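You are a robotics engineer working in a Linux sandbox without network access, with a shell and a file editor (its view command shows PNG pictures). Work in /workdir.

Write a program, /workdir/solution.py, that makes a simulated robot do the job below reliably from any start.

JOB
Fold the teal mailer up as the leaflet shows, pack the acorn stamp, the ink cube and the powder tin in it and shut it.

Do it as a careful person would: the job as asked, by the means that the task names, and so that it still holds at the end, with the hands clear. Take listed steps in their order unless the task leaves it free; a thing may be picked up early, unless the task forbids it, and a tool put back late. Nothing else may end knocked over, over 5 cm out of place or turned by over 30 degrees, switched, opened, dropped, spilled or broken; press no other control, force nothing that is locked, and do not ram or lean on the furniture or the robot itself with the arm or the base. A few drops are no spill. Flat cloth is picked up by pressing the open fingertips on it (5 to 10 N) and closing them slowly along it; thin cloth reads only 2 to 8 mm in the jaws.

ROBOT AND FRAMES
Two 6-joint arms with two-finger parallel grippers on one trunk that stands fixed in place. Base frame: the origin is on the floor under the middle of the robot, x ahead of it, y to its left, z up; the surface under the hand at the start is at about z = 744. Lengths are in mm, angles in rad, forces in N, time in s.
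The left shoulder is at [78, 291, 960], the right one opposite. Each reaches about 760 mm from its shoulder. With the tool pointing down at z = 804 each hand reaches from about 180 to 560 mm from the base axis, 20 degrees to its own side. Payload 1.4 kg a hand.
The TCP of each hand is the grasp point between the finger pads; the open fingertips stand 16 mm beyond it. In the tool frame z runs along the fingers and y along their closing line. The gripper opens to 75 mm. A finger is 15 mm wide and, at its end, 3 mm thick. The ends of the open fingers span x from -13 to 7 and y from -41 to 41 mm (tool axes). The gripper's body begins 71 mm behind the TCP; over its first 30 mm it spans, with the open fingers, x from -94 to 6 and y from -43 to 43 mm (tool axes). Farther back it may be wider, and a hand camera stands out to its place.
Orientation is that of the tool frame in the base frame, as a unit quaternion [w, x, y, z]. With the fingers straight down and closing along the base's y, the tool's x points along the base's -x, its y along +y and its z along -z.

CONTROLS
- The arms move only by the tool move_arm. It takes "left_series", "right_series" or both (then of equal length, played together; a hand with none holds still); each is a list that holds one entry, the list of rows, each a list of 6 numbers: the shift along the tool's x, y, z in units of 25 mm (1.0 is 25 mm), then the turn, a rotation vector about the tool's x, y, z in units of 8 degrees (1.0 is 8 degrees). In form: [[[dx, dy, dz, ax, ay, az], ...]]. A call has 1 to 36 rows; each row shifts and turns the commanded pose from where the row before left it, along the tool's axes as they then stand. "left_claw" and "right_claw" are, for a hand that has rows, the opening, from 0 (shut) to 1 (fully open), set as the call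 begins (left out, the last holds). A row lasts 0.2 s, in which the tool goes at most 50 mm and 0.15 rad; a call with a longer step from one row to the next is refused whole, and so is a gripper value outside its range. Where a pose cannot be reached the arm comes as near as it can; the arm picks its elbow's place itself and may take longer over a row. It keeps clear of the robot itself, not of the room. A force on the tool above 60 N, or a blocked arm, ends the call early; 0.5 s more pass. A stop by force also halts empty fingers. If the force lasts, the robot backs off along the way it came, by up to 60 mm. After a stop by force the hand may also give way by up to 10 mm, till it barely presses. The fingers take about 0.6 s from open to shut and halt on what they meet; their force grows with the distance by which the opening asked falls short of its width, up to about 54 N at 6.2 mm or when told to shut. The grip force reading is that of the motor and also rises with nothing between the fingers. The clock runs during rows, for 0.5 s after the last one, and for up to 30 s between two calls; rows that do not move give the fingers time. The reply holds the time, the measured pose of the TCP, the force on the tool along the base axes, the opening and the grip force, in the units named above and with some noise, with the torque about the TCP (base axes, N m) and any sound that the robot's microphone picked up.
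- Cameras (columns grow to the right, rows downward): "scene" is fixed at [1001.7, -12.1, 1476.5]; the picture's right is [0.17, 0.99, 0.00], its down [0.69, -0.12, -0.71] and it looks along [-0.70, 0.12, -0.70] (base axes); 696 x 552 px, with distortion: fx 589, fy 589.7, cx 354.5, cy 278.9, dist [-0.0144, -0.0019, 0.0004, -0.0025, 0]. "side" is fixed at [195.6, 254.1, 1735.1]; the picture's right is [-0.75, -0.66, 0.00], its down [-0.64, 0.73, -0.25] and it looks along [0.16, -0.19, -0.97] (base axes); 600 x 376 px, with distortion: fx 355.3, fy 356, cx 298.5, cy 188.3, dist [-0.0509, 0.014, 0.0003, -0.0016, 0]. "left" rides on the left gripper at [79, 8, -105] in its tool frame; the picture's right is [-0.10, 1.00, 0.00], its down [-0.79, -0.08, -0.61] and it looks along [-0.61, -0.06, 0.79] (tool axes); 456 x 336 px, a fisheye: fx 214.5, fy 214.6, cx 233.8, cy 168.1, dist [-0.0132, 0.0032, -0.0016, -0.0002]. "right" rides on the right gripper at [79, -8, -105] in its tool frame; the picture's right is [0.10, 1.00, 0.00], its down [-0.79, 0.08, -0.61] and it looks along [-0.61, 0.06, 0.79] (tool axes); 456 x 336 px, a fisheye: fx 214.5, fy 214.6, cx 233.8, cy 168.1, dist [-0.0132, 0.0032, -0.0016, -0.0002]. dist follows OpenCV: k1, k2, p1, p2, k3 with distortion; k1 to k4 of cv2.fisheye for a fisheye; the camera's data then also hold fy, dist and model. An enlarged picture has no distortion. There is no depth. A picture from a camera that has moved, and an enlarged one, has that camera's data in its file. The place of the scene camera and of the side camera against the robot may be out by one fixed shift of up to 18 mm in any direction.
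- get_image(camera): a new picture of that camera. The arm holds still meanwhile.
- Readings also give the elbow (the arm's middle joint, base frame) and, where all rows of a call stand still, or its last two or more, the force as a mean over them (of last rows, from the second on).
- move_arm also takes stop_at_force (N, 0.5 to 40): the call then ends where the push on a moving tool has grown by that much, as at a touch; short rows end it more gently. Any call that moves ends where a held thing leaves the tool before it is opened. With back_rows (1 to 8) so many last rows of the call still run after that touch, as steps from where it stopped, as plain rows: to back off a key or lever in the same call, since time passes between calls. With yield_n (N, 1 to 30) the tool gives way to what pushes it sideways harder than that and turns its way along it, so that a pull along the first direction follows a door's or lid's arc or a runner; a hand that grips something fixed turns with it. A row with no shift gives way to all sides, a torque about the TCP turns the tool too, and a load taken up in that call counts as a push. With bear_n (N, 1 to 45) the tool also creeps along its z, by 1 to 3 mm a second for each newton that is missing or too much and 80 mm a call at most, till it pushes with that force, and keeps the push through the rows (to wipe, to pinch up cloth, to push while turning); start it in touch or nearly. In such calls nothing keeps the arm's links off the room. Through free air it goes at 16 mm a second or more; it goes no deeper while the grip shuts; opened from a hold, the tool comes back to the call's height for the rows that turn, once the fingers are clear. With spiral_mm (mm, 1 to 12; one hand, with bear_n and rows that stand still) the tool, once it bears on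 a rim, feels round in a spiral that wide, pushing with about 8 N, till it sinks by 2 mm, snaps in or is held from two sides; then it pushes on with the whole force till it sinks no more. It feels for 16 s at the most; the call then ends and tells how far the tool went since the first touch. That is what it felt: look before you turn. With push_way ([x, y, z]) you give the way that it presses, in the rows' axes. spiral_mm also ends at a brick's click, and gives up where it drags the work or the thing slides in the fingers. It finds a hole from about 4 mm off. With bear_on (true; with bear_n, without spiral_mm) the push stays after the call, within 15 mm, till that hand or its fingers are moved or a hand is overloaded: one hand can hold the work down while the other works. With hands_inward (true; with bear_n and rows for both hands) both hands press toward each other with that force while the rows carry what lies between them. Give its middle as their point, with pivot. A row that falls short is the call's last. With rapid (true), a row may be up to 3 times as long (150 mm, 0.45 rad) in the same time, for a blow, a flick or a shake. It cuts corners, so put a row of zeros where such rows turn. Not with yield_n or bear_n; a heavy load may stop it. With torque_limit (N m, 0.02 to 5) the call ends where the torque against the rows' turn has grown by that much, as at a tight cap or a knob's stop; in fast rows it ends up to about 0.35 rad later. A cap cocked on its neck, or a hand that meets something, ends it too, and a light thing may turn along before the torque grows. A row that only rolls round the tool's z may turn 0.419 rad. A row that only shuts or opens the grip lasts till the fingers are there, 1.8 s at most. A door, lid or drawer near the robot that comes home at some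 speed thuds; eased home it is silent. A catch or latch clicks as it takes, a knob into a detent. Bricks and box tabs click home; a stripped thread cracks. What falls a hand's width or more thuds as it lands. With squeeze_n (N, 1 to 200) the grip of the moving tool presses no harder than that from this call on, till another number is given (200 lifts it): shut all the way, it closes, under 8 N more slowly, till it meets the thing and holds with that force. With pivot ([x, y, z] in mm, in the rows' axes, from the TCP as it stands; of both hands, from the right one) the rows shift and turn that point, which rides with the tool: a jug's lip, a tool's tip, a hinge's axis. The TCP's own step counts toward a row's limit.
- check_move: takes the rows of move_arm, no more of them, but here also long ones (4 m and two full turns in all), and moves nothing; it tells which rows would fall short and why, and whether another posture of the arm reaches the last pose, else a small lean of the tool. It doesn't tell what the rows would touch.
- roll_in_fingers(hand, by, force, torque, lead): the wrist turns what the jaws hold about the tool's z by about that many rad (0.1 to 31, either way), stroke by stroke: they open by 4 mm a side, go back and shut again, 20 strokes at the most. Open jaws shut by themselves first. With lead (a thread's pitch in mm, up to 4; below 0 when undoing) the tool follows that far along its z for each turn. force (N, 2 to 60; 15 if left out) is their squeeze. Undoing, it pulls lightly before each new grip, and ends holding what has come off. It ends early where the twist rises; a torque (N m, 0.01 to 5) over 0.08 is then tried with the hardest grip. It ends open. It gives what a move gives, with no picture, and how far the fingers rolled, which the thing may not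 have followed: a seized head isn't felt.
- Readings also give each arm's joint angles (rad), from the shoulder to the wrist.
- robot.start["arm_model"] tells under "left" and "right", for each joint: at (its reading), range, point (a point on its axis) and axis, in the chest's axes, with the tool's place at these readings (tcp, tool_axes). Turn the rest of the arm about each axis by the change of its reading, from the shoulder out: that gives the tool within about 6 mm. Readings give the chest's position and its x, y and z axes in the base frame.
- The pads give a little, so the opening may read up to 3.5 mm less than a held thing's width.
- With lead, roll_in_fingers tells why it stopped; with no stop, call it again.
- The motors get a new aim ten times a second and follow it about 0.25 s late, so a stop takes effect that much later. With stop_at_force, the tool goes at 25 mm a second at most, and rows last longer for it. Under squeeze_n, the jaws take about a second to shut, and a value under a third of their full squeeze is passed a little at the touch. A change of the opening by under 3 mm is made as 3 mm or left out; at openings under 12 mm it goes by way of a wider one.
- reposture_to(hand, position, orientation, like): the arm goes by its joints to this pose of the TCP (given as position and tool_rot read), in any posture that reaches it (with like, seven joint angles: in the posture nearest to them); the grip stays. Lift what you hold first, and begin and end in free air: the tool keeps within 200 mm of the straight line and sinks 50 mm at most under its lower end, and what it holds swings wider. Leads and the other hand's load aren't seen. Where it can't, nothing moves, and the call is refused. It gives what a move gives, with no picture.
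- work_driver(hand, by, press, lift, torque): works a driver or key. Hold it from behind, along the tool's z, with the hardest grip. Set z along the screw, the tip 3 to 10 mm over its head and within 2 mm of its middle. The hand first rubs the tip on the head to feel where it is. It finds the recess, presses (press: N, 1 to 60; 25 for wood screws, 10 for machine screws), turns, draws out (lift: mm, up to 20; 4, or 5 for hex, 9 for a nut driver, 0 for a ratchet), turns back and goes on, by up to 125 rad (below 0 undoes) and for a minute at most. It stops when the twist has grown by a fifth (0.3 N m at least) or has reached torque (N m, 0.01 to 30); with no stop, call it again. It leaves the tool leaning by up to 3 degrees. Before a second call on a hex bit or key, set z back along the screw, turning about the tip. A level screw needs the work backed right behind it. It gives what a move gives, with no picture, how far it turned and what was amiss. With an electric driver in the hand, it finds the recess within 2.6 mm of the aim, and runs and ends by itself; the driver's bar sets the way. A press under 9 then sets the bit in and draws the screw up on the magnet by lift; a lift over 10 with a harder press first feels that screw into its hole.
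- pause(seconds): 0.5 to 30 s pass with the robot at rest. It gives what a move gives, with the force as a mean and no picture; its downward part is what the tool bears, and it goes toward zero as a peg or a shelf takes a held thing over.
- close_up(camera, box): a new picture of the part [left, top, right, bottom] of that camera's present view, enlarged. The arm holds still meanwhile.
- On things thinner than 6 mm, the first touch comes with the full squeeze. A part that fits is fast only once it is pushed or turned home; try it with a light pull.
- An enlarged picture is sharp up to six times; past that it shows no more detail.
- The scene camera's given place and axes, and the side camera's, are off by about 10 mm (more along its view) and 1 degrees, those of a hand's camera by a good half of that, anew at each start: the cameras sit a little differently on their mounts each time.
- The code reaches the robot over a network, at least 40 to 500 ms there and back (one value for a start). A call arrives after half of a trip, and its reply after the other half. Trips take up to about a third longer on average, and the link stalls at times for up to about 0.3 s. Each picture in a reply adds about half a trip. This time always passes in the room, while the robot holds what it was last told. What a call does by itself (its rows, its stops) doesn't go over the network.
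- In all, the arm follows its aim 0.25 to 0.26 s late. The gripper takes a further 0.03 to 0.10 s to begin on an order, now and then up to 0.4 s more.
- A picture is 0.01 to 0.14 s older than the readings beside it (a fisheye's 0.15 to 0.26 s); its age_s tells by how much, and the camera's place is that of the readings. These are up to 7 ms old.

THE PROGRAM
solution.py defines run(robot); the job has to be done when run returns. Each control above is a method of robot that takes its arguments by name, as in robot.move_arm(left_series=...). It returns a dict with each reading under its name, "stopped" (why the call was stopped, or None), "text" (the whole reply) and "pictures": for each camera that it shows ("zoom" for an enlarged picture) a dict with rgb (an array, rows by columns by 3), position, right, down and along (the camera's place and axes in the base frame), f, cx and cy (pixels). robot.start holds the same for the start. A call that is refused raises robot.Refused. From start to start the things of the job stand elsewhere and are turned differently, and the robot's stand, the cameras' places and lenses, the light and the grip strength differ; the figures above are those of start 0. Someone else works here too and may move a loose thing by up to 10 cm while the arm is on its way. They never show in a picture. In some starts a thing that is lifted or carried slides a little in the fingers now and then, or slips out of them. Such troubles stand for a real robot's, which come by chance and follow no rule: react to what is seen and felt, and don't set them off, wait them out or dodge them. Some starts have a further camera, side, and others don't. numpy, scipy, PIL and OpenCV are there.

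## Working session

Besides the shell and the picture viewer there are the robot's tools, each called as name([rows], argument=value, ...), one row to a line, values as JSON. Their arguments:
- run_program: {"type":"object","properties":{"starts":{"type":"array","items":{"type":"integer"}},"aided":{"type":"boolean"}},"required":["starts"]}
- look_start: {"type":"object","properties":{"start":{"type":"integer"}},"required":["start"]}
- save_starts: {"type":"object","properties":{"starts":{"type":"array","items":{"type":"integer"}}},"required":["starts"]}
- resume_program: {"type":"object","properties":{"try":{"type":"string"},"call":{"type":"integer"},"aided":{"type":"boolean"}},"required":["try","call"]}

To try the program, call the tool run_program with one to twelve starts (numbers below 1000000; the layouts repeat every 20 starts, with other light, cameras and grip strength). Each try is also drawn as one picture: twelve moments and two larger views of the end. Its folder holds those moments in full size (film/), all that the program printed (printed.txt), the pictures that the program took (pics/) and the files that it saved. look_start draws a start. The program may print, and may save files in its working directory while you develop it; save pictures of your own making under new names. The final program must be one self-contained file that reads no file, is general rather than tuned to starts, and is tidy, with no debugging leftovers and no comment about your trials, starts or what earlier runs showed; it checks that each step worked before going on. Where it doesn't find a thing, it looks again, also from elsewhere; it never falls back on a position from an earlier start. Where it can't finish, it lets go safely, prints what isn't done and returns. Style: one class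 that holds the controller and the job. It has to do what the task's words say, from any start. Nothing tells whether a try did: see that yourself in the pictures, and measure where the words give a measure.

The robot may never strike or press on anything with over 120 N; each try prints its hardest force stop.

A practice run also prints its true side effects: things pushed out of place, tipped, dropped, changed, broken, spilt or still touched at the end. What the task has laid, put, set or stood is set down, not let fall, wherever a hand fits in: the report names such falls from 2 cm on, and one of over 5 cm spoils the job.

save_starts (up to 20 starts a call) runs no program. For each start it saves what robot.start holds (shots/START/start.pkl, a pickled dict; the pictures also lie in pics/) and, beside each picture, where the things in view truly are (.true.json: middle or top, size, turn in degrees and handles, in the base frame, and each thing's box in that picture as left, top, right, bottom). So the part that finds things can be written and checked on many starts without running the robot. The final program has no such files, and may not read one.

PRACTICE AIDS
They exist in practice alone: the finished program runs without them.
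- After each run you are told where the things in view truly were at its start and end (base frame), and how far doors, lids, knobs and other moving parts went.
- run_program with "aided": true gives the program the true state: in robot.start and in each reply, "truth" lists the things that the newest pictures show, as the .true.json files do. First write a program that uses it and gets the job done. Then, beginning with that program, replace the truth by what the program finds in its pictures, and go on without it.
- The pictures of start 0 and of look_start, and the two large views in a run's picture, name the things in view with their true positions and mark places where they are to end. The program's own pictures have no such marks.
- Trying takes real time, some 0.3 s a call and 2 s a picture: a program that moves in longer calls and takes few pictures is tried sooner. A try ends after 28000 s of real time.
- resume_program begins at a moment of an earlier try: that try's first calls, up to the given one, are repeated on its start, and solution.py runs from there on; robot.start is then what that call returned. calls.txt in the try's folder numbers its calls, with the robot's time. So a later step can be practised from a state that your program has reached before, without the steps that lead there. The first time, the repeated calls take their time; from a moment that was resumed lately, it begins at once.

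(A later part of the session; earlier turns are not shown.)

resume_program(try="105_start240", call=455)

```text
start 240: the program ran to its end; ended at 805 s after 0 calls; force stops 0; side effects: so mailer lid is still touched; so mailer flap is still touched; picture: runs/108_start240/film.png
truly, at the start (base frame, mm): teal mailer middle [340.0, 232.0, 746.0], turned -64.0 degrees; acorn stamp middle [431.0, -208.0, 763.0], turned -124.0 degrees; teal mailer inside top [343.0, 234.0, 747.0], turned -64.0 degrees; ink cube middle [370.0, -162.0, 761.0], turned -138.0 degrees; powder tin middle [315.0, -108.0, 761.0], turned -120.0 degrees; stamp set parts board middle [372.0, -159.0, 748.0], turned -130.0 degrees; teal mailer right front ear middle [317.0, 92.0, 746.0], turned to -0.0 degrees (shut 90.0, open 0.0); teal mailer front wall middle [265.0, 196.0, 746.0], turned to 0.0 degrees (shut 90.0, open 0.0); teal mailer right outer wall middle [395.0, 120.0, 746.0], turned to -0.0 degrees (shut 90.0, open 0.0); teal mailer right wall top middle [409.0, 91.0, 746.0], turned to 0.0 degrees (shut 90.0, open 0.0); teal mailer right inner wall middle [423.0, 63.0, 746.0], turned to 0.0 degrees (shut 90.0, open 0.0); teal mailer right back ear middle [464.0, 164.0, 746.0], turned to 0.0 degrees (shut 90.0, open 0.0); teal mailer back wall middle [414.0, 269.0, 746.0], turned to -0.0 degrees (shut 90.0, open 0.0); teal mailer left front ear middle [215.0, 301.0, 746.0], turned to -0.0 degrees (shut 90.0, open 0.0); teal mailer left outer wall middle [285.0, 345.0, 746.0], turned to -0.0 degrees (shut 90.0, open 0.0); teal mailer left wall top middle [270.0, 374.0, 746.0], turned to 0.0 degrees (shut 90.0, open 0.0)
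truly, at the end (base frame, mm): teal mailer middle [372.0, 130.0, 746.0], turned -86.0 degrees; acorn stamp middle [369.0, 177.0, 757.0], turned -86.0 degrees; teal mailer inside top [376.0, 130.0, 747.0], turned -86.0 degrees; ink cube middle [371.0, 129.0, 756.0], turned -87.0 degrees; powder tin middle [374.0, 85.0, 756.0], turned -60.0 degrees; teal mailer back wall middle [425.0, 134.0, 775.0], turned to 91.3 degrees (shut 90.0, open 0.0); teal mailer tuck flap middle [343.0, 128.0, 853.0], turned to 117.1 degrees (shut 90.0, open 0.0); teal mailer lid middle [388.0, 131.0, 841.0], turned to 44.2 degrees (shut 90.0, open 0.0); teal mailer left lid wing middle [366.0, 215.0, 826.0], turned to 87.7 degrees (shut 90.0, open 0.0); teal mailer left back ear middle [395.0, 225.0, 773.0], turned to 89.5 degrees (shut 90.0, open 0.0); teal mailer left wall top middle [365.0, 222.0, 804.0], turned to 84.2 degrees (shut 90.0, open 0.0); teal mailer front wall middle [318.0, 126.0, 775.0], turned to 89.5 degrees (shut 90.0, open 0.0); teal mailer left inner wall middle [366.0, 219.0, 776.0], turned to 95.0 degrees (shut 90.0, open 0.0); teal mailer left outer wall middle [365.0, 226.0, 775.0], turned to 89.5 degrees (shut 90.0, open 0.0); teal mailer left front ear middle [335.0, 220.0, 774.0], turned to 89.5 degrees (shut 90.0, open 0.0); teal mailer right back ear middle [409.0, 40.0, 773.0], turned to 89.5 degrees (shut 90.0, open 0.0)
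truly, parts that move: teal mailer right front ear turns from 90 (shut) to 0 (open) degrees: -0 at the start, -76.5 to 171.2 on the way, 89.5 at the end; teal mailer front wall turns from 90 (shut) to 0 (open) degrees: 0 at the start, 0 to 160.8 on the way, 89.5 at the end; teal mailer right outer wall turns from 90 (shut) to 0 (open) degrees: -0 at the start, -0 to 90.4 on the way, 89.5 at the end; teal mailer right wall top turns from 90 (shut) to 0 (open) degrees: 0 at the start, 0 to 141.1 on the way, 84.8 at the end; teal mailer right inner wall turns from 90 (shut) to 0 (open) degrees: 0 at the start, 0 to 107.9 on the way, 94.5 at the end; teal mailer right back ear turns from 90 (shut) to 0 (open) degrees: 0 at the start, -78.7 to 163.3 on the way, 89.5 at the end; teal mailer back wall turns from 90 (shut) to 0 (open) degrees: -0 at the start, -0 to 161.2 on the way, 91.3 at the end; teal mailer left front ear turns from 90 (shut) to 0 (open) degrees: -0 at the start, -76.5 to 170.1 on the way, 89.5 at the end
stopped in row 1 (left hand): the held thing left the tool; the commanded pose is now the measured one {'left_position': [351.0, 158.3, 859.7], 'left_force': [-0.7, 0.6, 1.8], 'left_finger_gap': 43.7, 'left_finger_force': 2.7, 'right_position': [439.9, 147.4, 788.5], 'right_force': [0.8, 1.0, -0.1], 'right_finger_gap': 0.0, 'right_finger_force': 37.6}
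```

resume_program(try="105_start230", call=320)

```text
start 230: the program ran to its end; ended at 531 s after 0 calls; force stops 0; side effects: so mailer is still touched; picture: runs/109_start230/film.png
truly, at the start (base frame, mm): teal mailer middle [282.0, 106.0, 736.0], turned -75.0 degrees; acorn stamp middle [470.0, -327.0, 752.0], turned -150.0 degrees; teal mailer inside top [286.0, 107.0, 737.0], turned -75.0 degrees; ink cube middle [437.0, -263.0, 751.0], turned -164.0 degrees; powder tin middle [414.0, -194.0, 750.0], turned -146.0 degrees; teal mailer front wall middle [202.0, 85.0, 736.0], turned to 0.0 degrees (shut 90.0, open 0.0); teal mailer right outer wall middle [314.0, -14.0, 736.0], turned to -0.0 degrees (shut 90.0, open 0.0); teal mailer right front ear middle [233.0, -27.0, 736.0], turned to -0.0 degrees (shut 90.0, open 0.0); teal mailer back wall middle [363.0, 128.0, 736.0], turned to -0.0 degrees (shut 90.0, open 0.0); teal mailer right wall top middle [322.0, -46.0, 736.0], turned to 0.0 degrees (shut 90.0, open 0.0); teal mailer right back ear middle [391.0, 15.0, 736.0], turned to 0.0 degrees (shut 90.0, open 0.0); teal mailer right inner wall middle [330.0, -76.0, 736.0], turned to 0.0 degrees (shut 90.0, open 0.0); teal mailer left front ear middle [174.0, 198.0, 736.0], turned to -0.0 degrees (shut 90.0, open 0.0); teal mailer left outer wall middle [250.0, 227.0, 736.0], turned to -0.0 degrees (shut 90.0, open 0.0); teal mailer left back ear middle [331.0, 239.0, 736.0], turned to 0.0 degrees (shut 90.0, open 0.0); teal mailer lid middle [441.0, 148.0, 736.0], turned to -0.0 degrees (shut 90.0, open 0.0)
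truly, at the end (base frame, mm): teal mailer middle [361.0, 98.0, 736.0], turned -77.0 degrees; acorn stamp middle [470.0, -327.0, 752.0], turned -150.0 degrees; teal mailer inside top [365.0, 99.0, 737.0], turned -77.0 degrees; ink cube middle [437.0, -263.0, 751.0], turned -164.0 degrees; powder tin middle [414.0, -194.0, 750.0], turned -146.0 degrees; teal mailer right outer wall middle [383.0, 5.0, 765.0], turned to 89.5 degrees (shut 90.0, open 0.0); teal mailer right inner wall middle [382.0, 12.0, 766.0], turned to 94.9 degrees (shut 90.0, open 0.0); teal mailer right front ear middle [353.0, 1.0, 764.0], turned to 89.5 degrees (shut 90.0, open 0.0); teal mailer right wall top middle [383.0, 8.0, 794.0], turned to 84.4 degrees (shut 90.0, open 0.0); teal mailer right back ear middle [412.0, 15.0, 764.0], turned to 89.5 degrees (shut 90.0, open 0.0); teal mailer left inner wall middle [340.0, 184.0, 766.0], turned to 95.6 degrees (shut 90.0, open 0.0); teal mailer left outer wall middle [339.0, 191.0, 765.0], turned to 89.5 degrees (shut 90.0, open 0.0); teal mailer left front ear middle [309.0, 181.0, 764.0], turned to 89.5 degrees (shut 90.0, open 0.0); teal mailer front wall middle [308.0, 85.0, 765.0], turned to 89.2 degrees (shut 90.0, open 0.0); teal mailer left back ear middle [369.0, 195.0, 764.0], turned to 89.5 degrees (shut 90.0, open 0.0); teal mailer back wall middle [414.0, 111.0, 765.0], turned to 89.1 degrees (shut 90.0, open 0.0)
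truly, parts that move: teal mailer front wall turns from 90 (shut) to 0 (open) degrees: 0 at the start, 0 to 159.9 on the way, 89.2 at the end; teal mailer right outer wall turns from 90 (shut) to 0 (open) degrees: -0 at the start, -0 to 90.4 on the way, 89.5 at the end; teal mailer right front ear turns from 90 (shut) to 0 (open) degrees: -0 at the start, -73.9 to 170.8 on the way, 89.5 at the end; teal mailer back wall turns from 90 (shut) to 0 (open) degrees: -0 at the start, -0.1 to 160.3 on the way, 89.1 at the end; teal mailer right wall top turns from 90 (shut) to 0 (open) degrees: 0 at the start, 0 to 145.6 on the way, 84.4 at the end; teal mailer right back ear turns from 90 (shut) to 0 (open) degrees: 0 at the start, -75.7 to 171 on the way, 89.5 at the end; teal mailer right inner wall turns from 90 (shut) to 0 (open) degrees: 0 at the start, -1.6 to 106.1 on the way, 94.9 at the end; teal mailer left front ear turns from 90 (shut) to 0 (open) degrees: -0 at the start, -73.9 to 167.3 on the way, 89.5 at the end
None {'left_position': [347.7, 132.4, 750.0], 'left_force': [-4.2, 3.2, 26.1], 'left_finger_gap': 0.0, 'left_finger_force': 39.1, 'right_position': [374.1, -3.6, 757.9], 'right_force': [-0.5, -0.1, -0.1], 'right_finger_gap': 13.3, 'right_finger_force': 0.0}
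```

```bash
cd /workdir; cp dev/final_105.py solution.py; cmp solution.py dev/final_105.py && wc -l solution.py
```

```text
1672 solution.py
```

```bash
cd /workdir; cmp solution.py dev/final_105.py && echo identical to tested; grep -n -i 'trial\|earlier\|debug\|TODO[: ]\|pickle\|/workdir\|imwrite' solution.py; grep -n '^class \|^def run' solution.py
```

```text
identical to tested
410:            todo = self.spread_out([kept | {hand: self.solve(hand, route[min(i, len(route) - 1)])
412:            while todo and not (stop := self.send([pose for _, pose in todo[:36]], options)):
414:            if not todo:
1661:        todo = dict(self.steps())
191:class Trouble(Exception):
195:class Job:
1671:def run(robot):
```

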